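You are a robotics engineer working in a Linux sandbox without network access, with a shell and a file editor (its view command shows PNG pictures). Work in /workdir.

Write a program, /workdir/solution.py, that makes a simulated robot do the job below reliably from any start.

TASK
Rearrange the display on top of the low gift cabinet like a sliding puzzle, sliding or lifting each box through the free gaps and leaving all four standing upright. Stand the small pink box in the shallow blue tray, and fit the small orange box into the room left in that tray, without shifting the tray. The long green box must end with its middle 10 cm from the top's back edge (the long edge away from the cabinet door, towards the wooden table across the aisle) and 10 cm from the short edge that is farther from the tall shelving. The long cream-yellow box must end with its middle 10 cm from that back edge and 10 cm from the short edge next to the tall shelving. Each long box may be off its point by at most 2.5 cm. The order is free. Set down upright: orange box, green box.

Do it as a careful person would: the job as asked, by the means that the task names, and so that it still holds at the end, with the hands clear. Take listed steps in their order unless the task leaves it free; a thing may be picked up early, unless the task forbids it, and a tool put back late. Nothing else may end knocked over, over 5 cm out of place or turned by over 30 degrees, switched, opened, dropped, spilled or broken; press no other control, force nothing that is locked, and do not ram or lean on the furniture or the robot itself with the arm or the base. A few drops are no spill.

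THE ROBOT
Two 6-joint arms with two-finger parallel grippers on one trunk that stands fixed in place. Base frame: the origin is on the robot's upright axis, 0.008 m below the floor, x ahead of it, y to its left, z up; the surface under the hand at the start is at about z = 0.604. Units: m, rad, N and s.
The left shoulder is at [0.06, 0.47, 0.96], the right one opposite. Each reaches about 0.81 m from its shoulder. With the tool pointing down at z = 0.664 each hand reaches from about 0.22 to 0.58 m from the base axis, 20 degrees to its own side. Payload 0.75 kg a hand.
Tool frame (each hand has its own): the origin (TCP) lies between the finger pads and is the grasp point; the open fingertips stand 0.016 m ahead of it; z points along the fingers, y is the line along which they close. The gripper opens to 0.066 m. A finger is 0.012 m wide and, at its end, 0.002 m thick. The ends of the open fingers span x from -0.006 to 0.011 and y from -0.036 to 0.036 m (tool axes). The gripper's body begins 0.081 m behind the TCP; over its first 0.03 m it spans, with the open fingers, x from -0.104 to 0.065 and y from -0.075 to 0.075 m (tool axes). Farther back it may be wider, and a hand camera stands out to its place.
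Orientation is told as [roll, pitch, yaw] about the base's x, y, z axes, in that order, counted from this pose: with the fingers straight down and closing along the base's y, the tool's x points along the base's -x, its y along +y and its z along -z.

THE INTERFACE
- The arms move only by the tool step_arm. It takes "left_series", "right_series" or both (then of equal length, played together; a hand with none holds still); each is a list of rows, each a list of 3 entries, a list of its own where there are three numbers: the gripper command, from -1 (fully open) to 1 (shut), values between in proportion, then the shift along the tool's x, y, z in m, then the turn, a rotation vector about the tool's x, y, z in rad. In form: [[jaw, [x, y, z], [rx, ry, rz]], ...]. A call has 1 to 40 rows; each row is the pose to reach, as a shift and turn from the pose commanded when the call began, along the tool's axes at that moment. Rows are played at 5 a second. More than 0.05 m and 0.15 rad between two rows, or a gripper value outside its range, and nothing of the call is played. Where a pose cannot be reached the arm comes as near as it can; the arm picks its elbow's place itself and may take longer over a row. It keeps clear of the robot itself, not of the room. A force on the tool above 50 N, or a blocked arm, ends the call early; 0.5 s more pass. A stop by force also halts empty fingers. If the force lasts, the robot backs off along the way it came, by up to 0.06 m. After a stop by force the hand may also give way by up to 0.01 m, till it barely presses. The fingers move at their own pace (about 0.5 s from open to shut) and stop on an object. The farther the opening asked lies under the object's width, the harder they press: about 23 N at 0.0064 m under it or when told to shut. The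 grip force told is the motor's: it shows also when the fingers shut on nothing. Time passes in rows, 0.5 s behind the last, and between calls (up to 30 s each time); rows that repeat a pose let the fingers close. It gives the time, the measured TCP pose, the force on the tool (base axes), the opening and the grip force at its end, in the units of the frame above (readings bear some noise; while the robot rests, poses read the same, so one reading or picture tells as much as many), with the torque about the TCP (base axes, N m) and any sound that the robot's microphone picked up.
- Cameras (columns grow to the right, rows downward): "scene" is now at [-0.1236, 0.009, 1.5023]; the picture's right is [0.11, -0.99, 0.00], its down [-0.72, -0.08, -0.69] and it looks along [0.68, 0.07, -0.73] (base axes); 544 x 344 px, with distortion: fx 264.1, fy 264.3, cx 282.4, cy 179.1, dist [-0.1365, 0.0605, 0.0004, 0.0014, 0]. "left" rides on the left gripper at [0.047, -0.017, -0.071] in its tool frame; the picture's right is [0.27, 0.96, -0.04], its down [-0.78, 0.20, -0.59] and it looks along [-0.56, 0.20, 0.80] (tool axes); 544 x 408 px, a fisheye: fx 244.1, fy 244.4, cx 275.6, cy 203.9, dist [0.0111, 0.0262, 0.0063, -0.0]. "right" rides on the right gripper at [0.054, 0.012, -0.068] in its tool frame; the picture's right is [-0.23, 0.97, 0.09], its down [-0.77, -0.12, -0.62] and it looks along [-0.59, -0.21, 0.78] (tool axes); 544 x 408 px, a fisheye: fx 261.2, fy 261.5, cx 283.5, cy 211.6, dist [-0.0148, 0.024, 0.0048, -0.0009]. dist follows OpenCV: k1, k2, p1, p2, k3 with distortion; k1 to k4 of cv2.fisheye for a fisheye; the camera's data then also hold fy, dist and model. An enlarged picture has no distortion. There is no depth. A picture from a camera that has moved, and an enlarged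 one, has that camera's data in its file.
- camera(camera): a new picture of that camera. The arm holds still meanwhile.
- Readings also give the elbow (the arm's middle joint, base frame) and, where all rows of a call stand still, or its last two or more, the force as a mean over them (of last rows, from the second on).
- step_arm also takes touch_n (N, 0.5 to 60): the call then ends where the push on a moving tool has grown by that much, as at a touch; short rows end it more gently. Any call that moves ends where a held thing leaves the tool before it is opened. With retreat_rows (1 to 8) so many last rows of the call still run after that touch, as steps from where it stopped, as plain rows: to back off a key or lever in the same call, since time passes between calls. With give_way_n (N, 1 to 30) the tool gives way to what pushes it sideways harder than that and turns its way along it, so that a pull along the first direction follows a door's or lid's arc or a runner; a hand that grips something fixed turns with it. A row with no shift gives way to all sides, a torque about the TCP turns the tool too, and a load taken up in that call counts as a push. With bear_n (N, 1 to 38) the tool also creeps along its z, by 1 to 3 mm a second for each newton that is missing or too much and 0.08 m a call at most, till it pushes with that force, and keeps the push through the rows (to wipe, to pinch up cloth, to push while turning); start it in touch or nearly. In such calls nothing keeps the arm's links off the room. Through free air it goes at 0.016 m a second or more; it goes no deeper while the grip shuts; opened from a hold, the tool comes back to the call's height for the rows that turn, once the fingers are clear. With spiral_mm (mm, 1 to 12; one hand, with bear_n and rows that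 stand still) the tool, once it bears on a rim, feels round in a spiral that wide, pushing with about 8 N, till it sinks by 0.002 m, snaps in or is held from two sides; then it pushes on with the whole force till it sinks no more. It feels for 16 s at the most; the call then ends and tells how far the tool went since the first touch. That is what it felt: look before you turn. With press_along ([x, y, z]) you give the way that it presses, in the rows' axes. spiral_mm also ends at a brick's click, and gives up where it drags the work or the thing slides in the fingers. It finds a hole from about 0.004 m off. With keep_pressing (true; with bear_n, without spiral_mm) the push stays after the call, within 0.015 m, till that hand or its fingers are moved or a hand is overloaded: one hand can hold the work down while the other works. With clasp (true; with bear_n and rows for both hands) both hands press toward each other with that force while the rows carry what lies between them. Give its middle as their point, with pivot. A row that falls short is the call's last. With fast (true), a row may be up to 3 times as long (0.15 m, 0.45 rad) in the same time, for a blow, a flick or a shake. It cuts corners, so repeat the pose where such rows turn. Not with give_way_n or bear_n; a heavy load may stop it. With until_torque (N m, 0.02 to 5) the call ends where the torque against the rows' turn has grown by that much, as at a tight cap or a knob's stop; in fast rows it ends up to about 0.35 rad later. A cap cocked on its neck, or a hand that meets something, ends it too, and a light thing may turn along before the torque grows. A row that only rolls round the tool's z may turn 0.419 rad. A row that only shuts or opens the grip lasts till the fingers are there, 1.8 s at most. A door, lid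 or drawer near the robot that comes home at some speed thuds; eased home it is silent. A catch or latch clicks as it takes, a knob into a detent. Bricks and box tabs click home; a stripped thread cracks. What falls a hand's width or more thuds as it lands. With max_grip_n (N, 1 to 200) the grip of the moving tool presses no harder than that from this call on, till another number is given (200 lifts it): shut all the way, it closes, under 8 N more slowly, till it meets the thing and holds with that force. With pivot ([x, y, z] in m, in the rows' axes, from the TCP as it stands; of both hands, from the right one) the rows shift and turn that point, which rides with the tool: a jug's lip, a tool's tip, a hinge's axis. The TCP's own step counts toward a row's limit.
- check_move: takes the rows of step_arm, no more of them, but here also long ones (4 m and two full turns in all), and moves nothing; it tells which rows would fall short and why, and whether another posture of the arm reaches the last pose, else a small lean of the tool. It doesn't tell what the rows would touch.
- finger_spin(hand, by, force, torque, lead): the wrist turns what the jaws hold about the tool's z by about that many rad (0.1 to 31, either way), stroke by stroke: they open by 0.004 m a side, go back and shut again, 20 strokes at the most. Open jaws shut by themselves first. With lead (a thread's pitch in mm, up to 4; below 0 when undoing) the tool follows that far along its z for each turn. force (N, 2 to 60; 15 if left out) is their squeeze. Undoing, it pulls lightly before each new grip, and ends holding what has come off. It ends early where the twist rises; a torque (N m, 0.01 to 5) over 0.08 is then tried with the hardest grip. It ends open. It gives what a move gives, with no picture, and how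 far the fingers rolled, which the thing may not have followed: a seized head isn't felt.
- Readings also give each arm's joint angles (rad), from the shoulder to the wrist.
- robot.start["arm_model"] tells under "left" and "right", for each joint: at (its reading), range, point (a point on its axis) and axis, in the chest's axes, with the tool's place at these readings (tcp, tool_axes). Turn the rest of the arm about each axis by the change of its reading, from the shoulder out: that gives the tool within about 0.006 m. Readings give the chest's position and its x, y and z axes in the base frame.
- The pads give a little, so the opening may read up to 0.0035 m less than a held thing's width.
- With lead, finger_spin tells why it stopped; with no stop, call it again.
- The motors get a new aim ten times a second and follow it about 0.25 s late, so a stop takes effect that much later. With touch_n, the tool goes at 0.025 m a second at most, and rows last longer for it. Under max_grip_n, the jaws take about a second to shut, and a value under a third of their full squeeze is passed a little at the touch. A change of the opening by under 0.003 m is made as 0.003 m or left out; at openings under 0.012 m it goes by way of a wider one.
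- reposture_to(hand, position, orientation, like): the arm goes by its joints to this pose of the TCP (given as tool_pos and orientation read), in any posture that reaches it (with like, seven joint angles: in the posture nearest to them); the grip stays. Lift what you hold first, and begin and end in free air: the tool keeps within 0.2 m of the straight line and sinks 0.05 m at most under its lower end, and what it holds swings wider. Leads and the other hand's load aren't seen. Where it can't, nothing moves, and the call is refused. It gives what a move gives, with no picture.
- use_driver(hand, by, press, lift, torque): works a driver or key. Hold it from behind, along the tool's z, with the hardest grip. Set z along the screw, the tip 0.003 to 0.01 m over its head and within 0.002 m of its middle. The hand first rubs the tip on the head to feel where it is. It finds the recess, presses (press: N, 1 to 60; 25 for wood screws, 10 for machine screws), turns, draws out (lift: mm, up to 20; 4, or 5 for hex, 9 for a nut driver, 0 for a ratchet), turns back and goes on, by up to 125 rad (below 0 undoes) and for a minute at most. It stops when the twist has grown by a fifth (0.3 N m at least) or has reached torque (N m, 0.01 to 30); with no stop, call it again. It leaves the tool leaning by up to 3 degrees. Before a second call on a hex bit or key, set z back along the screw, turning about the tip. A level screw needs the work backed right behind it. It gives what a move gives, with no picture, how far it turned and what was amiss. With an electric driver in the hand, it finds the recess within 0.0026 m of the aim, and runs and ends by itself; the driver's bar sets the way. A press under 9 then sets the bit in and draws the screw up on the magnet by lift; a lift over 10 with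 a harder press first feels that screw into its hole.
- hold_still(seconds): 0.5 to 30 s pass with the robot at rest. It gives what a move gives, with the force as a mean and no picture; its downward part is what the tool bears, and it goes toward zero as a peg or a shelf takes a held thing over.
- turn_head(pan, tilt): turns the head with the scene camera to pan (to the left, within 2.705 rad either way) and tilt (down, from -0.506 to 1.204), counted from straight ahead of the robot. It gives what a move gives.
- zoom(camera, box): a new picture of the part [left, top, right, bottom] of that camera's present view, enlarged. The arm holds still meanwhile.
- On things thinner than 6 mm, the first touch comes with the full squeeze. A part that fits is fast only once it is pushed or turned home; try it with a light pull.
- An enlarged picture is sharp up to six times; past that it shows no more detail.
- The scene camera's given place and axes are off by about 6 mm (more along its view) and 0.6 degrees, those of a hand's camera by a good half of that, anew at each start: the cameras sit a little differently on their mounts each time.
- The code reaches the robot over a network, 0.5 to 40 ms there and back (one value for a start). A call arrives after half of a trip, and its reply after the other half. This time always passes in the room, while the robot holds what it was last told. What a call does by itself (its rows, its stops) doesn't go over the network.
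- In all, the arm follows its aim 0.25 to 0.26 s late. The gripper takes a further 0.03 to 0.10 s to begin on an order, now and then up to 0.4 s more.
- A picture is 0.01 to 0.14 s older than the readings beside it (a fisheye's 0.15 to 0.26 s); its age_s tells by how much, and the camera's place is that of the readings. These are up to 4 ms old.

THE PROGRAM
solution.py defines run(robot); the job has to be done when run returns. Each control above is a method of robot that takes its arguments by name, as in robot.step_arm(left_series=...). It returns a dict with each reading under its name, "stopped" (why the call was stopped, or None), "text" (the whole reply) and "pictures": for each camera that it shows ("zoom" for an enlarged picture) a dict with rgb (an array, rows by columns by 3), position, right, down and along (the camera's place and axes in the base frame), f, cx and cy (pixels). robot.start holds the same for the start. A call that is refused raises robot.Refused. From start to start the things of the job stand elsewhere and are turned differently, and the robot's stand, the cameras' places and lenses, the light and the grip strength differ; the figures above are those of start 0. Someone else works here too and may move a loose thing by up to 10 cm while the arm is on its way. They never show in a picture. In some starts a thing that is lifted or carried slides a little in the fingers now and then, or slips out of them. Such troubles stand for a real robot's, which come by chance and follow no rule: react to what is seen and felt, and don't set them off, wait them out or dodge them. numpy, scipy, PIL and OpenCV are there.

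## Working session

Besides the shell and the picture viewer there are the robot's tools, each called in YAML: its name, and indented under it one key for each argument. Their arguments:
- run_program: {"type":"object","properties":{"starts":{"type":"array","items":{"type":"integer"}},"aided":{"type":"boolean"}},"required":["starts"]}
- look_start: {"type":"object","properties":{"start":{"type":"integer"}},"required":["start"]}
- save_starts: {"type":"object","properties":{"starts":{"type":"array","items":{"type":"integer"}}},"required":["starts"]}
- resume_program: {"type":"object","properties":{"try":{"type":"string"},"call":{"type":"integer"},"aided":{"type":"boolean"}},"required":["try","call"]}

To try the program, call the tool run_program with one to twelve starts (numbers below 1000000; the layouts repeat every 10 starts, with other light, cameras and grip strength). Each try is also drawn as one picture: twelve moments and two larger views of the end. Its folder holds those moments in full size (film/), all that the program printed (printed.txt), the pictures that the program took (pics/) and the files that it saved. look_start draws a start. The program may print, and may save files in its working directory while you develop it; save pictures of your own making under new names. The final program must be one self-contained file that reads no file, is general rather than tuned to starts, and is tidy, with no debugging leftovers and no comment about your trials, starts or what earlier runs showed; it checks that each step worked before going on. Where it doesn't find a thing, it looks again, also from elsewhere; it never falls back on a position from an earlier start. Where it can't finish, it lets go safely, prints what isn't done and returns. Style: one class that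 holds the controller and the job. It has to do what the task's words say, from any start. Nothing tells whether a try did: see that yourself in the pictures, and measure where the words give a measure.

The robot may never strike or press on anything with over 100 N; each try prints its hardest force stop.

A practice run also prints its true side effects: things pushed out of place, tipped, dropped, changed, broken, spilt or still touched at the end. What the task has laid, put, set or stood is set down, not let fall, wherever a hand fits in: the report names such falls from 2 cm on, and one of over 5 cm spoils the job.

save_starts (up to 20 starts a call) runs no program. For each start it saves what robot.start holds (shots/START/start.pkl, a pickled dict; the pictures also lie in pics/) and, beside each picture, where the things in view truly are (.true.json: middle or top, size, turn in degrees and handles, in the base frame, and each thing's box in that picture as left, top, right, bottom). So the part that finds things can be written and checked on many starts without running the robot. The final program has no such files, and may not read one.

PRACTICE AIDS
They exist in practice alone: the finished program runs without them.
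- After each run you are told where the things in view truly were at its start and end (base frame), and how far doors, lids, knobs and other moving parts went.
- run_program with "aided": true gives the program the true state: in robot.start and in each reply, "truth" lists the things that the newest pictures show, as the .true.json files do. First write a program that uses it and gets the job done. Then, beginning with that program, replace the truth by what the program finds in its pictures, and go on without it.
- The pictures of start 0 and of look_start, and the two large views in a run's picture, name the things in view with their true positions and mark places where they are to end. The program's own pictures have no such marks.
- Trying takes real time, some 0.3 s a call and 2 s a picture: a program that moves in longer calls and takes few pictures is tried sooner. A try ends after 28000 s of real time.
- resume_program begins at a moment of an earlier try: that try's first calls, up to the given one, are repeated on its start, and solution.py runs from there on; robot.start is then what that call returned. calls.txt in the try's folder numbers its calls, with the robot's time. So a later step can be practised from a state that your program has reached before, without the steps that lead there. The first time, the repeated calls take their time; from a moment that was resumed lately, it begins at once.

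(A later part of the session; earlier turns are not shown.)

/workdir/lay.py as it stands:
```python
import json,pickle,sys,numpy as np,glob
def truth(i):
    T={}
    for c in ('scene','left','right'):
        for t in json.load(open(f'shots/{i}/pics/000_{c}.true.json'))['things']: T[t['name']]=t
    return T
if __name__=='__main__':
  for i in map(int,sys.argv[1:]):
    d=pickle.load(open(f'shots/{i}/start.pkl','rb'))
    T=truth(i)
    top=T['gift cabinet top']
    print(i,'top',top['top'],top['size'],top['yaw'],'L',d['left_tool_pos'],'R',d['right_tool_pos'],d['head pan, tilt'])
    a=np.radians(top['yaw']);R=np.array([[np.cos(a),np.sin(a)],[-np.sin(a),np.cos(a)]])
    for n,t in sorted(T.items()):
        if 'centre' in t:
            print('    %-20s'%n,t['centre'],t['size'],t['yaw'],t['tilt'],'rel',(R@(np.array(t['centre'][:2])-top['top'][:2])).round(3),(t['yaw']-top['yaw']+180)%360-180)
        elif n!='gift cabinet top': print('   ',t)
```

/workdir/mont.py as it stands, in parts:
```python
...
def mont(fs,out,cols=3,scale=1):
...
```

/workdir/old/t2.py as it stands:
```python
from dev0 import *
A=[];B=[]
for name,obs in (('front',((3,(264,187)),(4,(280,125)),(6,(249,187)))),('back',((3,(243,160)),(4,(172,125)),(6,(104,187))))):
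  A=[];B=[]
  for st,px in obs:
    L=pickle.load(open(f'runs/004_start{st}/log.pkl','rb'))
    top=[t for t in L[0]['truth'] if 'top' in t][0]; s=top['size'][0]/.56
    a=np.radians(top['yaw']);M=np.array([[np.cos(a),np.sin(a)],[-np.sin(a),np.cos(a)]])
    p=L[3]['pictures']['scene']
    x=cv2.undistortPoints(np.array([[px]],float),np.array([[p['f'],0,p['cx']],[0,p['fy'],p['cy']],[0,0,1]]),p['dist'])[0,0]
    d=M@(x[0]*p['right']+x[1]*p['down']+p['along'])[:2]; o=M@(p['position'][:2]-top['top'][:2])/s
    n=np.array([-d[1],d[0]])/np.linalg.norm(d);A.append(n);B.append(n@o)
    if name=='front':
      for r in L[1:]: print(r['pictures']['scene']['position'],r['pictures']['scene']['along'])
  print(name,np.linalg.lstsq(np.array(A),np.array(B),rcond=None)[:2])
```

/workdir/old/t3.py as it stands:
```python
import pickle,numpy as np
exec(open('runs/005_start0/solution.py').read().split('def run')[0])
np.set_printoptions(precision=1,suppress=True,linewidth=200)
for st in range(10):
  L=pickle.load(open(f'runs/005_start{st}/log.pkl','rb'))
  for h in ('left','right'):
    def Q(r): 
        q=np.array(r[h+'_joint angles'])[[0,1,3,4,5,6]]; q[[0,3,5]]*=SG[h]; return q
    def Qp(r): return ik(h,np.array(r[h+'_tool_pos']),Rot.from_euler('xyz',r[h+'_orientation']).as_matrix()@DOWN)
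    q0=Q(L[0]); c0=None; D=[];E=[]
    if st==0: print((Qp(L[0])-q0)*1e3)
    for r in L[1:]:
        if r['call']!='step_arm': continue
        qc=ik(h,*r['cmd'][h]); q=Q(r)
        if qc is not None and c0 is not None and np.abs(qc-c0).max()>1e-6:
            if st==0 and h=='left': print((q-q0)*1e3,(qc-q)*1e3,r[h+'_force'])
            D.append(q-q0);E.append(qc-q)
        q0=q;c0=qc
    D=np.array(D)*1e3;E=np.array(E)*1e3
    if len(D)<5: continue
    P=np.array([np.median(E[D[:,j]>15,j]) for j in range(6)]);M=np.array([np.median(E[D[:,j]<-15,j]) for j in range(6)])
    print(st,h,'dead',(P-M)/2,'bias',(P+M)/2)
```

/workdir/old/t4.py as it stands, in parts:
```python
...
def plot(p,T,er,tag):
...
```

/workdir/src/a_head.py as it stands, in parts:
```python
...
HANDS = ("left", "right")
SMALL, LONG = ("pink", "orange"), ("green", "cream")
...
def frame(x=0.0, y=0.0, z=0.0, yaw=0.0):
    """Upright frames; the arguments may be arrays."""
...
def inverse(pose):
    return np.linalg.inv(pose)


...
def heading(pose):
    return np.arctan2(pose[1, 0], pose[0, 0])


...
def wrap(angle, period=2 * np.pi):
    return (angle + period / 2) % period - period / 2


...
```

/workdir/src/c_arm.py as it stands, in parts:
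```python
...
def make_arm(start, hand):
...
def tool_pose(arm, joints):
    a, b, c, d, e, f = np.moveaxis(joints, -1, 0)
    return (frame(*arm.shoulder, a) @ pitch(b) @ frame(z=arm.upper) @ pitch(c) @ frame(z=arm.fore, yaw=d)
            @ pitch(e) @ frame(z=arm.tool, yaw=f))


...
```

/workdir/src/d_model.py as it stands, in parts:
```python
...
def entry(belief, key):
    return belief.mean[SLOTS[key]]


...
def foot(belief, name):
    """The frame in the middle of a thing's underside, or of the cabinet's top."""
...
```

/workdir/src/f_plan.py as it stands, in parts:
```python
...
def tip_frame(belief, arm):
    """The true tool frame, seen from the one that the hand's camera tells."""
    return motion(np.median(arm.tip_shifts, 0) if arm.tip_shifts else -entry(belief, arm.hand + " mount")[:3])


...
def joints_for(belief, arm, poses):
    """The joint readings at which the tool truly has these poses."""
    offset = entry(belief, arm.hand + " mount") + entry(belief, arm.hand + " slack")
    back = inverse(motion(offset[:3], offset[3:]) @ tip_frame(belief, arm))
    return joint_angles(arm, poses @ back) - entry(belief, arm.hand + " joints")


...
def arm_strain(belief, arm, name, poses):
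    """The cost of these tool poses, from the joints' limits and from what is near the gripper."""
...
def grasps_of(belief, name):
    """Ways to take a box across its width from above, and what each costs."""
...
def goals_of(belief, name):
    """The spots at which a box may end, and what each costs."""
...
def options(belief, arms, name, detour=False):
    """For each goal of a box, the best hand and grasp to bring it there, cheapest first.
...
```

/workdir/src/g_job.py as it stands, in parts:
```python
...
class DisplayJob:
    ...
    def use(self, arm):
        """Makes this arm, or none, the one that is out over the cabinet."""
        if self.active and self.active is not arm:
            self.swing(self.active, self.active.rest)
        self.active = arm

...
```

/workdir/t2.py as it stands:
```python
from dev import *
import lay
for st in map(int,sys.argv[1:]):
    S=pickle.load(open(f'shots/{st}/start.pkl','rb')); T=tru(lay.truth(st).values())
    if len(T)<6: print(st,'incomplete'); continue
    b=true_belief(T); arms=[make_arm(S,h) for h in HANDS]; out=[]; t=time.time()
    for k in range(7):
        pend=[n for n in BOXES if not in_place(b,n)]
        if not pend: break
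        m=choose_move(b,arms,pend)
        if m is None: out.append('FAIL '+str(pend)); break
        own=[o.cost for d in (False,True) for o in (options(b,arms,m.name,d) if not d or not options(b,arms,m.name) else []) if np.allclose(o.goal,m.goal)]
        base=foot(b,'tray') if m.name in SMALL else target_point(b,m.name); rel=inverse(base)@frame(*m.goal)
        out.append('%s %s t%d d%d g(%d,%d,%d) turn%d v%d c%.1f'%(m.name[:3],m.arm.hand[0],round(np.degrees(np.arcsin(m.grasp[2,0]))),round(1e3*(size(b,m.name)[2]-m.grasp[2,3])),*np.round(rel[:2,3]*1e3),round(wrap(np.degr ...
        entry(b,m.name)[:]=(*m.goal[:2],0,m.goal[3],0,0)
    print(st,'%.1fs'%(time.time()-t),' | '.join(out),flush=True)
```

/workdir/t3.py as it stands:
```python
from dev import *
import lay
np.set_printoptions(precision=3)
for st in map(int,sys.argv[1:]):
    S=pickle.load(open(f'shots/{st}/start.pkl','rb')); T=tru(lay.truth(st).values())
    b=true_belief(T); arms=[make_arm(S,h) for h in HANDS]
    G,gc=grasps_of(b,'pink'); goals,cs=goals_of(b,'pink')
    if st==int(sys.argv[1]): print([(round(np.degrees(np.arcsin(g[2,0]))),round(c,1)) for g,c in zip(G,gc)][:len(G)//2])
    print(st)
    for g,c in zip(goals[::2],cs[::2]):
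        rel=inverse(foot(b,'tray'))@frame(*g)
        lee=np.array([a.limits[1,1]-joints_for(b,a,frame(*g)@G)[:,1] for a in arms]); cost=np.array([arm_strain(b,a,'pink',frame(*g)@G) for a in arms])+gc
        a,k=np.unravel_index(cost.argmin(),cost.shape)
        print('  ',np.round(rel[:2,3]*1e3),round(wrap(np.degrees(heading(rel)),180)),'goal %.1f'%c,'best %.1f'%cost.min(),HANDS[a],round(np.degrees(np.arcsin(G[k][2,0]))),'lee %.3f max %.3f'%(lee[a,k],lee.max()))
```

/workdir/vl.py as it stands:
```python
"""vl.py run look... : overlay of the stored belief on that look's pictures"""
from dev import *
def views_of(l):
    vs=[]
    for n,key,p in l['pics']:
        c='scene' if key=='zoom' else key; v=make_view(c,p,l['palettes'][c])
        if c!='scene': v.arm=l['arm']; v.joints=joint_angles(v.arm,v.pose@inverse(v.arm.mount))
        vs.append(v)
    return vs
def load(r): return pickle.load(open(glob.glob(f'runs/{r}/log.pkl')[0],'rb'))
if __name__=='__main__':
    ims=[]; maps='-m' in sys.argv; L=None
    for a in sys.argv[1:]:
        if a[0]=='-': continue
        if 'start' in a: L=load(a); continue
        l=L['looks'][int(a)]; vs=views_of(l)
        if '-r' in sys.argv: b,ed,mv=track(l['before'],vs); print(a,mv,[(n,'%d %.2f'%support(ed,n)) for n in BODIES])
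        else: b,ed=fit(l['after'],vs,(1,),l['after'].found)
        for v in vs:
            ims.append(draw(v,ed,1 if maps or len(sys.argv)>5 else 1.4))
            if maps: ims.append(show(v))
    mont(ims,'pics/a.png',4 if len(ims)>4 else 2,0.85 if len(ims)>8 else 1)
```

View /workdir/runs/012_start3/film.png

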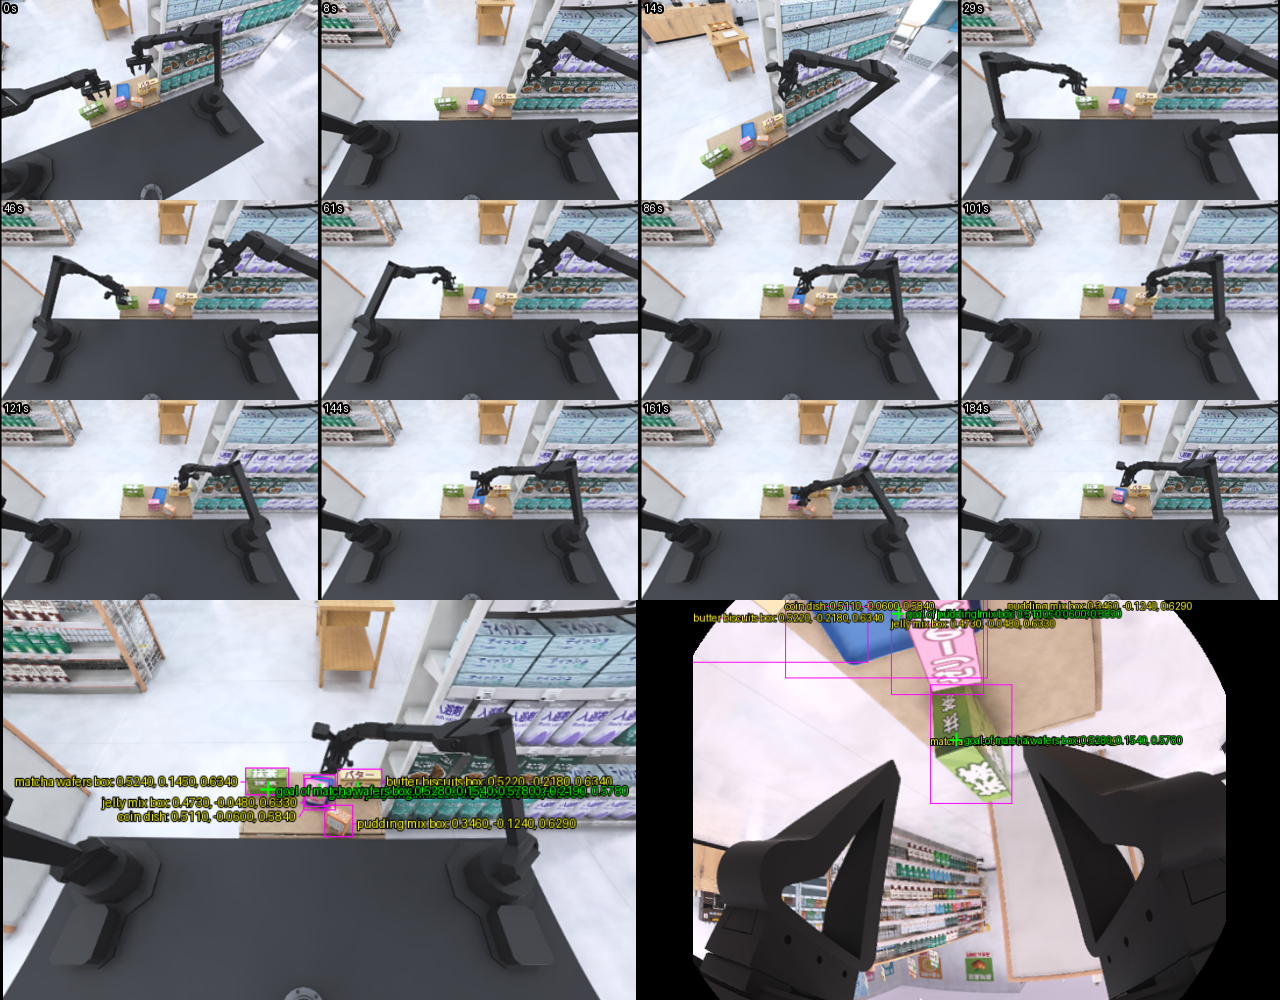

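```bash
cd /workdir && cat > t5.py <<'E'
from vl import *
np.set_printoptions(precision=3)
L=load(sys.argv[1])
arms=[make_arm(L['start'],h) for h in HANDS]
for k in map(int,sys.argv[2:]):
    l=L['looks'][k]; b=l['after']
    for ll in L['looks'][:k+1]:
        if ll['arm']: arms[HANDS.index(ll['arm'].hand)]=ll['arm']
    print('look',k,[entry(b,h+' joints') for h in HANDS],[tip_frame(b,a)[:3,3] for a in arms])
    b.held=None
    G,gc=grasps_of(b,'orange'); goals,cs=goals_of(b,'orange')
    for g,c in zip(goals[::2],cs[::2]):
        rel=inverse(foot(b,'tray'))@frame(*g)
        lee=np.array([a.limits[1][1]-joints_for(b,a,frame(*g)@G)[:,1] for a in arms]); cost=np.array([arm_strain(b,a,'orange',frame(*g)@G) for a in arms])+gc
        a,k=np.unravel_index(cost.argmin(),cost.shape)
        print('  ',np.round(rel[:2,3]*1e3),round(wrap(np.degrees(heading(rel)),180)),'goal %.1f'%c,'best %.1f'%cost.min(),HANDS[a],round(np.degrees(np.arcsin(G[k][2,0]))),'lee %.3f max %.3f'%(lee[a,k],lee.max()),joints_for(b,arms[a],frame(*g)@G[k]))
    for n in SMALL:
        print(n,[(m.arm.hand[0],round(np.degrees(np.arcsin(m.grasp[2,0]))),np.round((inverse(foot(b,'tray'))@frame(*m.goal))[:2,3]*1e3).tolist(),round(m.cost,1)) for m in options(b,arms,n)])
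E
python3 t5.py 012_start3 0 7 8 15; python3 t3.py 1 3 5 7 8; python3 -c "
from vl import *
L=load('012_start3');a=make_arm(L['start'],'right');print(a); np.set_printoptions(precision=3); print(a); print(L['start']['arm_model']['right'])"
```

```text
look 0 [array([0., 0., 0., 0., 0., 0.]), array([0., 0., 0., 0., 0., 0.])] [array([-0., -0., -0.]), array([-0., -0., -0.])]
   [-41.   0.] -90 goal 0.1 best 3.6 right -40 lee 0.029 max 0.029 [ 0.515  1.359  0.942  1.038  0.557 -1.62 ]
   [-36.   0.] -90 goal 0.0 best 2.9 right -40 lee 0.039 max 0.039 [ 0.521  1.349  0.965  1.058  0.546 -1.637]
   [-28.   0.] -90 goal 0.2 best 2.2 right -30 lee 0.044 max 0.054 [ 0.569  1.344  0.89   0.635  0.599 -1.209]
   [28.  0.] -90 goal 0.2 best 0.6 right -30 lee 0.079 max 0.148 [ 0.678  1.308  1.015  0.689  0.478 -1.19 ]
   [36.  0.] -90 goal 0.0 best 0.6 right -30 lee 0.092 max 0.160 [ 0.69   1.296  1.045  0.706  0.459 -1.199]
   [41.  0.] -90 goal 0.1 best 0.6 right -20 lee 0.060 max 0.166 [ 0.731  1.328  0.906  0.317  0.635 -0.801]
   [-27. -13.] 0 goal 0.4 best 133.7 right 40 lee -0.157 max -0.157 [ 0.929  1.544  0.527 -0.819  0.96  -1.494]
   [-27.   0.] 0 goal 0.2 best 77.4 right 30 lee -0.095 max -0.095 [ 0.874  1.482  0.584 -0.601  0.934 -1.669]
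   [-27.  13.] 0 goal 0.4 best 41.1 right 30 lee -0.041 max -0.041 [ 0.864  1.428  0.702 -0.63   0.877 -1.631]
   [ 27. -13.] 0 goal 0.4 best 49.7 right 30 lee -0.055 max -0.055 [ 0.97   1.443  0.67  -0.623  0.944 -1.551]
   [27.  0.] 0 goal 0.2 best 23.8 right 30 lee -0.006 max -0.006 [ 0.963  1.393  0.779 -0.65   0.893 -1.513]
   [27. 13.] 0 goal 0.4 best 2.5 right 20 lee 0.033 max 0.037 [ 0.901  1.354  0.806 -0.419  0.885 -1.72 ]
pink [('r', -20, [36.0, 0.0], np.float64(0.8)), ('r', -20, [41.0, 0.0], np.float64(0.9)), ('r', -20, [28.0, 0.0], np.float64(1.2)), ('r', -30, [-28.0, 0.0], np.float64(3.0)), ('r', -20, [27.0, 13.0], np.float64(3.5)), ('r', -30, [-36.0, 0.0], np.float64(4.3)), ('r', -30, [-41.0, 0.0], np.float64(7.7))]
orange [('r', 20, [36.0, 0.0], np.float64(1.5)), ('r', -10, [41.0, 0.0], np.float64(1.5)), ('r', -10, [36.0, 0.0], np.float64(1.5)), ('r', 20, [41.0, 0.0], np.float64(1.6)), ('r', 20, [28.0, 0.0], np.float64(1.8)), ('r', -10, [28.0, 0.0], np.float64(2.2)), ('r', 20, [27.0, 13.0], np.float64(3.9)), ('r', 40, [-36.0, 0.0], np.float64(5.1)), ('r', 40, [-28.0, 0.0], np.float64(5.2)), ('r', 40, [-41.0, 0.0], np.float64(5.9))]
look 7 [array([-0.008, -0.001, -0.002,  0.031, -0.01 ,  0.025]), array([-0., -0.,  0., -0.,  0.,  0.])] [array([-0.002, -0.001, -0.003]), array([-0., -0., -0.])]
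   [-41.   0.] -90 goal 0.1 best 3.3 right -40 lee 0.033 max 0.033 [ 0.514  1.355  0.936  1.025  0.565 -1.606]
   [-37.  -0.] -90 goal 0.0 best 2.6 right -40 lee 0.043 max 0.043 [ 0.521  1.345  0.96   1.044  0.554 -1.624]
   [-29.   0.] -90 goal 0.2 best 2.1 right -30 lee 0.047 max 0.059 [ 0.569  1.34   0.883  0.628  0.609 -1.203]
   [29.  0.] -90 goal 0.2 best 0.6 right -30 lee 0.085 max 0.153 [ 0.677  1.303  1.013  0.681  0.486 -1.184]
   [37.  0.] -90 goal 0.0 best 0.6 right -30 lee 0.097 max 0.165 [ 0.69   1.29   1.043  0.697  0.467 -1.192]
   [41. -0.] -90 goal 0.1 best 0.5 right -20 lee 0.065 max 0.172 [ 0.731  1.323  0.903  0.315  0.643 -0.802]
   [-27. -13.] 0 goal 0.4 best 127.8 right 40 lee -0.151 max -0.151 [ 0.928  1.538  0.526 -0.816  0.962 -1.503]
   [-27.   0.] 0 goal 0.2 best 73.7 right 30 lee -0.090 max -0.090 [ 0.873  1.478  0.582 -0.598  0.938 -1.677]
   [-27.  13.] 0 goal 0.4 best 38.2 right 30 lee -0.035 max -0.035 [ 0.863  1.423  0.7   -0.626  0.881 -1.64 ]
   [ 27. -13.] 0 goal 0.4 best 45.8 right 30 lee -0.049 max -0.049 [ 0.97   1.436  0.671 -0.621  0.947 -1.558]
   [27.  0.] 0 goal 0.2 best 21.1 right 30 lee 0.001 max 0.001 [ 0.962  1.387  0.78  -0.648  0.895 -1.52 ]
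   [27. 13.] 0 goal 0.4 best 2.1 right 20 lee 0.040 max 0.044 [ 0.9    1.348  0.806 -0.417  0.889 -1.727]
pink [('r', -20, [37.0, 0.0], np.float64(0.8)), ('r', 20, [41.0, -0.0], np.float64(0.8)), ('r', -20, [29.0, 0.0], np.float64(1.1)), ('r', -30, [-29.0, 0.0], np.float64(2.9)), ('r', -20, [27.0, 13.0], np.float64(3.1)), ('r', -30, [-37.0, -0.0], np.float64(3.9)), ('r', -30, [-41.0, 0.0], np.float64(6.5))]
orange [('r', -10, [37.0, 0.0], np.float64(1.4)), ('r', -10, [41.0, -0.0], np.float64(1.4)), ('r', 20, [37.0, 0.0], np.float64(1.4)), ('r', 20, [41.0, -0.0], np.float64(1.5)), ('r', 20, [29.0, 0.0], np.float64(1.8)), ('r', -10, [29.0, 0.0], np.float64(2.0)), ('r', 20, [27.0, 13.0], np.float64(3.4)), ('r', 40, [-37.0, -0.0], np.float64(4.4)), ('r', 40, [-29.0, 0.0], np.float64(4.7)), ('r', 40, [-41.0, 0.0], np.float64(5.1)), ('r', 40, [27.0, 13.0], np.float64(7.0))]
look 8 [array([-0.004, -0.001, -0.001,  0.03 , -0.01 ,  0.027]), array([-0.037, -0.007, -0.003,  0.102, -0.018,  0.021])] [array([-0.002, -0.001, -0.003]), array([0.001, 0.002, 0.003])]
   [-41.   0.] -90 goal 0.1 best 5.1 right 40 lee 0.021 max 0.021 [0.552 1.367 0.941 0.94  0.58  1.494]
   [-36.   0.] -90 goal 0.0 best 3.7 right 40 lee 0.031 max 0.031 [0.558 1.357 0.964 0.959 0.569 1.476]
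   [-29.   0.] -90 goal 0.2 best 2.7 right -40 lee 0.043 max 0.047 [ 0.574  1.345  0.969  0.933  0.563 -1.628]
   [29.  0.] -90 goal 0.2 best 0.7 right -30 lee 0.065 max 0.144 [ 0.719  1.322  0.979  0.543  0.524 -1.166]
   [36.  0.] -90 goal 0.0 best 0.6 right -30 lee 0.079 max 0.156 [ 0.731  1.309  1.01   0.558  0.504 -1.173]
   [41.  0.] -90 goal 0.1 best 0.6 right 20 lee 0.059 max 0.163 [0.769 1.328 0.916 0.222 0.65  2.307]
   [-27. -13.] 0 goal 0.4 best 141.0 right -40 lee -0.164 max -0.164 [ 0.961  1.551  0.508 -0.905  0.985  1.595]
   [-27.   0.] 0 goal 0.2 best 83.5 right -40 lee -0.102 max -0.102 [ 0.952  1.489  0.642 -0.944  0.931  1.655]
   [-27.  13.] 0 goal 0.4 best 46.1 right -30 lee -0.049 max -0.049 [ 0.896  1.437  0.681 -0.715  0.907  1.458]
   [ 27. -13.] 0 goal 0.4 best 51.0 left -40 lee -0.057 max -0.057 [-1.014  1.445  0.746  0.867  0.611 -1.455]
   [27.  0.] 0 goal 0.2 best 25.8 right -30 lee -0.010 max -0.010 [ 0.994  1.398  0.767 -0.739  0.918  1.58 ]
   [27. 13.] 0 goal 0.4 best 2.9 right -30 lee 0.034 max 0.034 [ 0.986  1.354  0.864 -0.766  0.872  1.615]
pink [('r', 20, [36.0, 0.0], np.float64(0.8)), ('r', 20, [41.0, 0.0], np.float64(0.9)), ('r', 20, [29.0, 0.0], np.float64(1.2)), ('r', -30, [27.0, 13.0], np.float64(4.1)), ('r', -30, [-29.0, 0.0], np.float64(4.4))]
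orange [('r', 20, [36.0, 0.0], np.float64(1.5)), ('r', 20, [41.0, 0.0], np.float64(1.7)), ('r', 10, [36.0, 0.0], np.float64(1.7)), ('r', 10, [41.0, 0.0], np.float64(1.7)), ('r', 20, [29.0, 0.0], np.float64(1.9)), ('r', 10, [29.0, 0.0], np.float64(2.4)), ('r', 40, [-29.0, 0.0], np.float64(4.6)), ('r', 40, [-36.0, 0.0], np.float64(4.8)), ('r', 40, [-41.0, 0.0], np.float64(6.3)), ('r', 20, [27.0, 13.0], np.float64(7.5))]
look 15 [array([-0.002, -0.   , -0.   ,  0.03 , -0.01 ,  0.028]), array([-0.035, -0.006, -0.   ,  0.108, -0.026,  0.017])] [array([-0.002, -0.001, -0.003]), array([0.001, 0.002, 0.003])]
   [-41.   0.] -90 goal 0.1 best 24.8 right 30 lee -0.008 max 0.010 [0.591 1.395 0.781 0.483 0.69  1.954]
   [-36.   0.] -90 goal 0.0 best 19.8 right 30 lee 0.004 max 0.020 [0.597 1.383 0.808 0.492 0.675 1.947]
   [-29.   0.] -90 goal 0.2 best 7.3 right -30 lee 0.022 max 0.037 [ 0.61   1.365  0.843  0.502  0.648 -1.197]
   [29.  0.] -90 goal 0.2 best 0.8 right 30 lee 0.063 max 0.135 [0.715 1.325 0.984 0.557 0.525 1.957]
   [36.  0.] -90 goal 0.0 best 0.6 right 30 lee 0.076 max 0.146 [0.728 1.311 1.015 0.573 0.506 1.948]
   [41.  0.] -90 goal 0.1 best 0.7 right 30 lee 0.084 max 0.152 [0.735 1.304 1.033 0.583 0.494 1.944]
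   [-27. -13.] 0 goal 0.4 best 165.9 right 40 lee -0.186 max -0.186 [ 0.966  1.574  0.47  -0.91   1.004 -1.545]
   [-27.   0.] 0 goal 0.2 best 99.6 right 40 lee -0.121 max -0.121 [ 0.958  1.509  0.612 -0.95   0.946 -1.483]
   [-27.  13.] 0 goal 0.4 best 54.9 right 30 lee -0.063 max -0.063 [ 0.903  1.451  0.659 -0.723  0.92  -1.673]
   [ 27. -13.] 0 goal 0.4 best 49.9 left -40 lee -0.055 max -0.055 [-1.012  1.443  0.752  0.873  0.606 -1.461]
   [27.  0.] 0 goal 0.2 best 32.7 right 30 lee -0.025 max -0.025 [ 1.001  1.412  0.744 -0.746  0.932 -1.553]
   [27. 13.] 0 goal 0.4 best 4.6 right 30 lee 0.020 max 0.020 [ 0.993  1.367  0.843 -0.774  0.884 -1.516]
pink [('r', 30, [36.0, 0.0], np.float64(0.9)), ('r', 30, [41.0, 0.0], np.float64(1.0)), ('r', 30, [29.0, 0.0], np.float64(1.2)), ('r', 30, [27.0, 13.0], np.float64(5.9)), ('r', -30, [-29.0, 0.0], np.float64(7.9))]
orange [('r', 40, [36.0, 0.0], np.float64(1.4)), ('r', 40, [41.0, 0.0], np.float64(1.5)), ('r', 40, [29.0, 0.0], np.float64(1.7)), ('r', 20, [36.0, 0.0], np.float64(1.7)), ('r', 20, [41.0, 0.0], np.float64(1.8)), ('r', 20, [29.0, 0.0], np.float64(2.4)), ('r', 20, [27.0, 13.0], np.float64(8.9))]
[(-40, np.float64(1.0)), (-40, np.float64(1.6)), (-40, np.float64(1.3)), (-40, np.float64(1.9)), (-30, np.float64(0.5)), (-30, np.float64(1.1)), (-30, np.float64(0.8)), (-30, np.float64(1.4)), (-20, np.float64(0.2)), (-20, np.float64(0.8)), (-20, np.float64(0.5)), (-20, np.float64(1.1)), (-10, np.float64(0.1)), (-10, np.float64(0.7)), (-10, np.float64(0.4)), (-10, np.float64(1.0)), (0, np.float64(0.0)), (0, np.float64(0.6)), (0, np.float64(0.3)), (0, np.float64(0.9)), (10, np.float64(0.1)), (10, np.float64(0.7)), (10, np.float64(0.4)), (10, np.float64(1.0)), (20, np.float64(0.2)), (20, np.float64(0.8)), (20, np.float64(0.5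)), (20, np.float64(1.1)), (30, np.float64(0.5)), (30, np.float64(1.1)), (30, np.float64(0.8)), (30, np.float64(1.4)), (40, np.float64(1.0)), (40, np.float64(1.6)), (40, np.float64(1.3)), (40, np.float64(1.9))]
1
namespace(hand='right', shoulder=array([ 0.1, -0.5,  1. ]), upper=np.float64(0.30583207810823243), fore=np.float64(0.3000373976690239), tool=np.float64(0.19974506251719965), limits=(array([-3. , -1.6,  0.3, -2. ,  0.2, -3. ]), array([3. , 1.4, 2.9, 3. , 2.2, 3. ])), rest=array([ 0.7, -0.1,  1.7,  0. ,  1.4,  0. ]), mount=array([[-0.2, -0.8, -0.6,  0.1],
       [ 1. , -0.1, -0.2,  0. ],
       [ 0. , -0.6,  0.8, -0.1],
       [ 0. ,  0. ,  0. ,  1. ]]), command=array([[-1. , -0. , -0. ,  0.4],
       [-0. ,  1. , -0. , -0.2],
       [ 0. , -0. , -1. ,  0.9],
       [ 0. ,  0. ,  0. ,  1. ]]), jaw=-1.0, leads=array([[-0., -0., -0., -0., -0., -0.],
       [ 0.,  0.,  0.,  0.,  0.,  0.]]), tip_shifts=[])
namespace(hand='right', shoulder=array([ 0.06, -0.47,  0.96]), upper=np.float64(0.30583207810823243), fore=np.float64(0.3000373976690239), tool=np.float64(0.19974506251719965), limits=(array([-3.024, -1.589,  0.3  , -2.   ,  0.2  , -3.024]), array([3.024, 1.387, 2.881, 3.024, 2.169, 3.024])), rest=array([ 0.695, -0.15 ,  1.7  ,  0.   ,  1.45 ,  0.   ]), mount=array([[-0.222, -0.758, -0.613,  0.052],
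       [ 0.974, -0.146, -0.172,  0.013],
       [ 0.041, -0.636,  0.771, -0.071],
       [ 0.   ,  0.   ,  0.   ,  1.   ]]), command=array([[-1.   , -0.   , -0.014,  0.399],
       [-0.   ,  1.   , -0.016, -0.189],
       [ 0.014, -0.016, -1.   ,  0.874],
       [ 0.   ,  0.   ,  0.   ,  1.   ]]), jaw=-1.0, leads=array([[-0.004, -0.027, -0.007, -0.01 , -0.004, -0.003],
       [ 0.002,  0.009,  0.006,  0.01 ,  0.004,  0.003]]), tip_shifts=[])
{'at': [0.69464, 0.42202, 0.0, 1.61879, -0.00209, 1.12207, 0.69359], 'range': [[-3.05433, 3.05433], [-1.81514, 1.22173], [0.0, 0.0], [0.03491, 3.10669], [-3.05433, 3.05433], [-1.8326, 2.19911], [-3.05433, 3.05433]], 'point': [[0.06, -0.47, -0.0481], [0.06, -0.47, 0.0], [0.06, -0.47, 0.0], [0.1961, -0.3566, 0.2493], [0.3332, -0.2425, 0.1587], [0.4017, -0.1854, 0.1135], [0.4001, -0.187, 0.0087]], 'axis': [[0.0, 0.0, 1.0], [-0.64, 0.7683, 0.0], [0.0, 0.0, 0.0], [-0.64, 0.7683, 0.0], [0.6851, 0.5707, -0.4528], [-0.6408, 0.7677, -0.0019], [-0.0151, -0.0151, -0.9998]], 'slides': [False, False, False, False, False, False, False], 'tcp': [0.3987, -0.1884, -0.0862], 'tool_axes': [[-0.9999, -0.0011, 0.0143], [-0.0013, 0.9999, -0.0151], [-0.0143, -0.0151, -0.9998]]}Traceback (most recent call last):
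  File "/workdir/t3.py", line 12, in <module>
    lee=np.array([a.limits[1,1]-joints_for(b,a,frame(*g)@G)[:,1] for a in arms]); cost=np.array([arm_strain(b,a,'pink',frame(*g)@G) for a in arms])+gc
                  ~~~~~~~~^^^^^
TypeError: tuple indices must be integers or slices, not tuple
```

```bash
cd /workdir && python3 t2.py 0 1 2 3 4 5 6 7 8 9
```

```text
0 4.6s pin l t-10 d8 g(-38,0,-90) turn4 v2 c0.6 | ora l t0 d18 g(43,0,-90) turn-6 v0 c0.3 | gre l t0 d18 g(0,0,0) turn0 v0 c0.1 | cre r t10 d18 g(0,0,0) turn-17 v0 c0.3
1 3.9s pin l t-10 d18 g(41,0,-90) turn24 v2 c0.5 | ora l t-30 d8 g(-29,0,-90) turn15 v0 c2.3 | gre l t0 d18 g(-7,0,0) turn11 v0 c0.4 | cre r t10 d18 g(0,0,0) turn-8 v0 c0.3
2 5.2s cre r t20 d18 g(0,0,-75) turn-78 v2 c1.3 | pin l t-10 d18 g(38,0,-90) turn72 v2 c0.7 | ora l t-20 d18 g(-38,0,-90) turn75 v0 c0.9 | gre l t0 d18 g(0,0,0) turn5 v0 c0.2
3 4.0s pin r t-30 d8 g(-37,0,-90) turn-16 v0 c2.5 | ora r t-10 d18 g(41,0,-90) turn18 v0 c1.2 | gre l t-10 d18 g(0,0,0) turn-5 v0 c0.3 | cre r t0 d18 g(7,0,0) turn0 v0 c0.4
4 5.5s cre l t0 d18 g(0,0,0) turn4 v0 c0.2 | pin l t0 d18 g(-40,0,-90) turn49 v0 c0.4 | ora l t-10 d18 g(40,0,-90) turn4 v0 c0.3 | gre l t0 d18 g(0,0,0) turn8 v0 c0.2
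5 4.9s gre l t0 d18 g(0,0,0) turn-13 v0 c0.3 | ora l t20 d8 g(-37,0,-90) turn49 v2 c3.3 | pin l t10 d18 g(42,0,90) turn0 v0 c0.3 | cre r t0 d18 g(0,0,0) turn0 v0 c0.2
6 4.6s cre r t20 d18 g(0,0,0) turn-2 v0 c0.4 | pin r t0 d18 g(42,0,-90) turn-4 v2 c0.2 | ora r t0 d18 g(-42,0,-90) turn-62 v0 c0.5 | gre r t0 d18 g(0,0,0) turn-17 v0 c0.2
7 3.6s cre r t20 d18 g(0,0,-45) turn-45 v0 c1.1 | pin l t10 d18 g(-38,0,-90) turn-66 v2 c0.5 | ora l t-30 d8 g(38,0,-90) turn85 v2 c2.3 | gre l t0 d18 g(0,0,-45) turn-45 v0 c0.7
8 6.3s pin r t10 d18 g(37,0,-90) turn-14 v2 c0.3 | gre l t20 d18 g(0,0,0) turn0 v0 c0.5 | cre r t0 d18 g(0,0,0) turn6 v0 c0.2 | ora r t-20 d8 g(-42,0,-90) turn176 v2 c2.3
9 4.3s pin l t-10 d18 g(37,0,-90) turn81 v2 c1.4 | ora l t0 d18 g(-41,0,-90) turn96 v0 c0.7 | gre l t10 d18 g(0,0,0) turn-2 v0 c0.2 | cre r t20 d18 g(0,0,-15) turn-16 v0 c0.6
```

```bash
cd /workdir && cat > t6.py <<'E'
from vl import *
import matplotlib; matplotlib.use('Agg'); import matplotlib.pyplot as plt
fig,ax=plt.subplots(2,3,figsize=(15,9)); ax=ax.ravel(); D=[]
for r in sorted(sum([glob.glob(f'runs/{a}*/log.pkl') for a in sys.argv[1:]],[])):
    L=pickle.load(open(r,'rb')); arms={h:make_arm(L['start'],h) for h in HANDS}
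    for d in L['drives']:
        if not d['free']: continue
        a=arms[d['hand']]; P=np.vstack([d['q0'],d['path']]); w=np.zeros(6)
        for s in np.diff(P,axis=0): w=np.clip(w+s/0.004,-1,1)
        rr=np.linalg.norm((tool_pose(a,d['q'])@frame(z=-.1))[:2,3]-a.shoulder[:2])
        D.append(dict(r=r[5:-8],hand=d['hand'],w=w,rr=rr,lead=d['cmd']-d['q'],mv=d['q']-d['q0'],held=d['held'],q=d['q'],n=len(d['path']),last=P[-1]-P[-2]))
pickle.dump(D,open('drives.pkl','wb'))
for j in range(6):
    for d in D:
        if abs(d['mv'][j])>0.003 and abs(d['w'][j])>.9:
            ax[j].plot(d['rr'],d['lead'][j]*1e3,{None:'o','pink':'x','orange':'x','green':'+','cream':'+'}[d['held']],color='r' if d['w'][j]>0 else 'b',ms=3 if d['held'] is None else 7)
    ax[j].set_title(str(j)); ax[j].grid()
plt.tight_layout(); plt.savefig('pics/a.png',dpi=75)
E
python3 t6.py 012
```

```text
Traceback (most recent call last):
  File "/workdir/t6.py", line 2, in <module>
    import matplotlib; matplotlib.use('Agg'); import matplotlib.pyplot as plt
    ^^^^^^^^^^^^^^^^^
ModuleNotFoundError: No module named 'matplotlib'
```

```bash
cd /workdir && cat > t6.py <<'E'
from vl import *
D=[]
for r in sorted(sum([glob.glob(f'runs/{a}*/log.pkl') for a in sys.argv[1:]],[])):
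    L=pickle.load(open(r,'rb')); arms={h:make_arm(L['start'],h) for h in HANDS}
    for d in L['drives']:
        if not d['free']: continue
        a=arms[d['hand']]; P=np.vstack([d['q0'],d['path']]); w=np.zeros(6)
        for s in np.diff(P,axis=0): w=np.clip(w+s/0.004,-1,1)
        rr=np.linalg.norm((tool_pose(a,d['q'])@frame(z=-.1))[:2,3]-a.shoulder[:2])
        D.append(dict(r=r[5:-8],hand=d['hand'],w=w,rr=rr,lead=d['cmd']-d['q'],mv=d['q']-d['q0'],held=d['held'],q=d['q'],n=len(d['path']),last=P[-1]-P[-2]))
pickle.dump(D,open('drives.pkl','wb'))
ims=[]
for j in range(6):
    im=np.full((400,440,3),255,np.uint8)
    for y in range(-40,30,10): cv2.line(im,(0,150-6*y),(440,150-6*y),(200,200,200) if y else (0,0,0)); cv2.putText(im,str(y),(0,150-6*y),0,.4,(0,0,0))
    for x in (.3,.4,.5,.6): cv2.line(im,(int((x-.25)*1100),0),(int((x-.25)*1100),400),(200,200,200)); cv2.putText(im,str(x),(int((x-.25)*1100),395),0,.4,(0,0,0))
    for d in D:
        if abs(d['mv'][j])>0.003 and abs(d['w'][j])>.9:
            p=(int((d['rr']-.25)*1100),int(150-6e3*d['lead'][j])); c=(255,0,0) if d['w'][j]>0 else (0,0,255)
            if d['held'] is None: cv2.circle(im,p,2,c,-1)
            else: cv2.drawMarker(im,p,(c[0],150,c[2]),cv2.MARKER_TILTED_CROSS if d['held'] in SMALL else cv2.MARKER_SQUARE,6)
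    ims.append(im)
mont(ims,'pics/a.png',3)
E
python3 t6.py 012; grep "drive #\|jaws" runs/012_start0/printed.txt | cut -c1-150 | head -60
```

```text
      drive #22 l 33  err [-4.3  3.7 -8. ] dq [ -1.9 -13.2 -10.   11.2  -0.9  -4.8] F [-1.9, 3.0, 5.1]
      jaws #25 58.3 -> 57.1, 0.0 N
      drive #26 l 5  err [-1.7  1.2 -3.5] dq [ 0.7 -7.  -2.3  2.9  2.  -4.2] F [-6.4, 5.1, 6.0]
      drive #27 l 1  err [-1.9  2.5 -4.1] dq [  1.   -7.8  -0.5 -16.6  -2.4  12.2] F [0.2, 0.2, -5.2]
      drive #28 l 1  err [-1.6  0.9 -3.5] dq [ 0.1 -8.  -0.7  5.5  0.1 -3.2] F [1.9, -1.9, -6.8]
      drive #29 l 1  err [-0.4  1.6 -2.3] dq [  0.9  -4.    0.  -15.9   1.4  16.3] F [0.7, 1.2, -7.4]
      drive #32 l 5  err [-1.1  0.5 -1.6] dq [ 0.4 -4.3  2.3 -6.7 -4.2  5.4] F [-6.0, 6.9, 8.4]
      drive #33 l 1  err [ 1.1 -0.3 -1.2] dq [-0.  -4.1  2.5  4.7  5.6 -5.8] F [7.8, -5.7, -9.9]
      drive #34 l 1  err [-0.2 -1.2 -0. ] dq [  0.1  -1.7   1.6  14.7  -1.6 -23. ] F [6.9, -7.8, -9.9]
      drive #35 l 1  err [ 0.3 -0.2  0.7] dq [ -0.3   1.8  -1.5   6.2   1.8 -10.6] F [5.8, -5.3, -8.9]
      drive #38 l 1  err [ 0.2 -0.4 -0.2] dq [  2.4  -0.6   1.9 -10.1   2.7  11.1] F [4.6, -3.2, -10.5]
      jaws #39 0.0 -> 37.0, 6.4 N
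      drive #40 l 3  err [-0.2  0.4 -1.2] dq [-0.8 -4.   3.9 -6.6 -5.8  3.4] F [7.9, -7.6, -13.0]
      drive #43 l 15  err [-2.9  2.  -4.5] dq [  0.4  -1.7 -12.5   0.7   6.3  -2.2] F [-19.3, 11.3, 4.6]
      drive #46 l 2  err [ 0.7 -0.2 -0.5] dq [ 0.3 -1.7  1.6 -1.6  3.4 -3.3] F [-4.5, 3.9, 4.0]
      drive #49 l 1  err [ 0.2  0.8 -0.4] dq [-0.5  0.9 -3.  -2.   2.9 -7.5] F [-6.9, 5.1, 5.2]
      drive #50 l 1  err [ 0.2  0.7 -0.4] dq [-0.3  1.  -3.4 -1.9  3.8 -0.9] F [-8.0, 3.7, 0.3]
      drive #51 l 1 DOWN err [ 1.1 -0.6  3.9] dq [-0.3  6.1  1.8 -1.5 -4.9  5.3] F [-17.4, 13.0, 9.5]
      jaws #52 55.3 -> 55.8, 0.1 N
      drive #53 l 10  err [ 1.  -0.8  5. ] dq [-1.   8.   0.1  3.8  0.3  6. ] F [-1.2, 1.2, -8.1]
      drive #56 l 12  err [-2.2  2.4 -1.4] dq [-0.7  0.4 -6.2  5.1 -6.7 -5.9] F [4.9, -6.3, -5.9]
      jaws #59 58.0 -> 58.7, 0.1 N
      drive #60 l 6  err [-2.   1.3  0.3] dq [ 1.6  2.  -3.1  0.5 -7.1  3.2] F [-9.6, 15.2, 5.6]
      drive #61 l 1  err [ 1.5 -1.4  0.7] dq [-0.8 -2.2  7.1 -0.6  0.1  1.1] F [-7.4, 10.3, 3.4]
      drive #62 l 1  err [ 1.3 -0.7  0.4] dq [-0.8 -2.3  6.1 -1.9 -1.6  1.9] F [10.3, -16.3, -8.1]
      drive #63 l 1  err [-0.5  0.6 -0.7] dq [ 0.6 -0.5 -1.8 -1.4  0.1  3. ] F [13.5, -18.8, -7.4]
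      drive #66 l 5  err [-0.8 -1.2  0.8] dq [ 0.2 -0.9  4.9  7.  -5.  -5.6] F [-9.9, 14.9, 8.3]
      drive #67 l 1  err [-0.4  0.6 -1.5] dq [ 0.6  0.2 -6.6 -1.5  8.7  3.2] F [9.8, -15.5, -6.8]
      drive #68 l 1  err [-0.4  0.5 -1.5] dq [ 0.7 -0.1 -6.  -1.5  8.4  3.3] F [4.7, -7.4, -3.7]
      drive #69 l 1  err [ 0.  -0.3  0.6] dq [ 0.2 -0.8  4.   0.  -5.  -1.5] F [-6.0, 7.6, -1.8]
      drive #72 l 1  err [ 1.  -0.5  0.8] dq [-0.5  1.   1.1 -2.1  1.6  3.9] F [9.4, -13.9, -9.5]
      drive #73 l 1  err [-0.3 -0.2  0.2] dq [-0.4  1.4 -2.3  3.7  2.6 -0.5] F [-0.2, 0.3, 0.6]
      jaws #74 0.0 -> 37.0, 6.6 N
      drive #75 l 3  err [-1.1  1.2 -2.4] dq [ 0.3 -5.4  1.8  1.  -4.8  1.5] F [5.6, -9.0, -9.7]
      drive #78 l 10  err [ 0.3  2.  -2.2] dq [-1.9 -2.7 -3.1 -4.   2.7  0.6] F [-15.3, 13.1, 4.3]
      drive #81 l 2  err [-0.9 -0.3 -0.2] dq [ 1.   0.7 -2.3  1.7  1.2 -4.1] F [-13.7, 14.4, 5.6]
      drive #84 l 1  err [ 0.1 -0.6 -0.3] dq [ 0.8 -2.7  4.6 -0.6 -2.3 -1.3] F [-14.4, 14.9, 4.2]
      drive #85 l 1 DOWN err [-0.  -0.9  3.2] dq [ 0.9  5.8  0.4  1.2 -5.  -0.6] F [-4.2, 4.0, 6.6]
      jaws #86 55.0 -> 54.8, 0.1 N
      drive #87 l 10  err [0.9 0.4 2.2] dq [-1.1  4.5 -0.7 -1.7 -0.3  0.1] F [1.2, -0.3, -7.8]
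      drive #90 l 21  err [ 0.3 -0.6  1.2] dq [ 0.9  2.6  1.6  0.3 -1.8  0.3] F [9.6, -8.4, -3.5]
      jaws #93 61.7 -> 61.7, 0.1 N
      drive #94 l 6  err [ 1.8 -1.   2.4] dq [ -3.8   7.7  -0.6   9.8   3.2 -14. ] F [0.8, -1.9, 5.3]
      drive #95 l 1  err [ 0.8 -0.1  0.3] dq [-0.8  0.9 -0.1 -1.   2.6  0.3] F [-6.7, 7.0, 4.8]
      drive #98 l 5  err [ 1.  -0.8  0.6] dq [ 1.5  0.7  3.5 -5.6 -2.6  8.7] F [-6.4, 6.1, 7.1]
      drive #99 l 1  err [ 1.  -0.7  0.3] dq [ 1.1  0.5  1.3 -4.3  2.6  7. ] F [5.6, -3.8, 0.8]
      drive #100 l 1  err [ 1.  -0.7  0.3] dq [ 1.1  0.5  1.3 -4.3  2.6  7. ] F [1.5, -1.4, -0.1]
      drive #101 l 1  err [-0.  -0.9  0.2] dq [  0.5   0.2   0.8   8.1   0.3 -15.1] F [1.8, -3.8, -1.0]
      drive #104 l 1  err [ 0.4 -0.2  0.5] dq [-1.6  1.3  0.7  5.8 -1.3 -6.6] F [2.8, -0.6, 4.1]
      jaws #105 0.0 -> 43.9, 6.0 N
      drive #106 l 3  err [-1.6  2.  -2.8] dq [-0.1 -7.7 -2.6 -6.8  2.7  8.4] F [8.6, -5.3, -14.2]
      drive #109 l 14  err [-4.1  0.6 -4.6] dq [ 1.7 -8.3 -4.2  1.9 -2.  -7.2] F [-13.9, 6.0, 0.9]
      drive #112 l 2  err [-0.9  0.7 -0.8] dq [ -2.7  -4.7   6.5   6.4 -13.5  -3.8] F [-12.5, 5.5, 3.8]
      drive #113 l 1  err [-0.2 -0.6 -1.4] dq [ 0.6 -4.2  2.8  2.7 -0.6 -4. ] F [9.5, -4.2, -12.7]
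      drive #114 l 1  err [-1.9  1.  -1.9] dq [ 0.4 -2.2 -4.  -2.2  0.2  0.2] F [14.7, -7.0, -13.0]
      drive #115 l 1  err [-2.2  1.  -1.6] dq [ 0.9 -2.1 -2.9 -3.2 -3.6  6.6] F [-1.0, 0.6, -12.0]
      drive #118 l 1  err [0.3 0.3 0.3] dq [-0.4  2.  -3.  -1.7  4.3 -0.8] F [-11.9, 5.6, 3.7]
      drive #119 l 1 DOWN err [-0.2 -0.6  1.9] dq [-0.   5.3 -2.9  4.6 -0.4 -1.4] F [-13.6, 4.9, 5.7]
      jaws #120 58.7 -> 58.7, 0.0 N
      drive #121 l 10  err [ 1.3 -0.   5.1] dq [-1.1 11.1 -0.2 -0.1 -0.1  4. ] F [-1.2, 0.7, -7.6]
```

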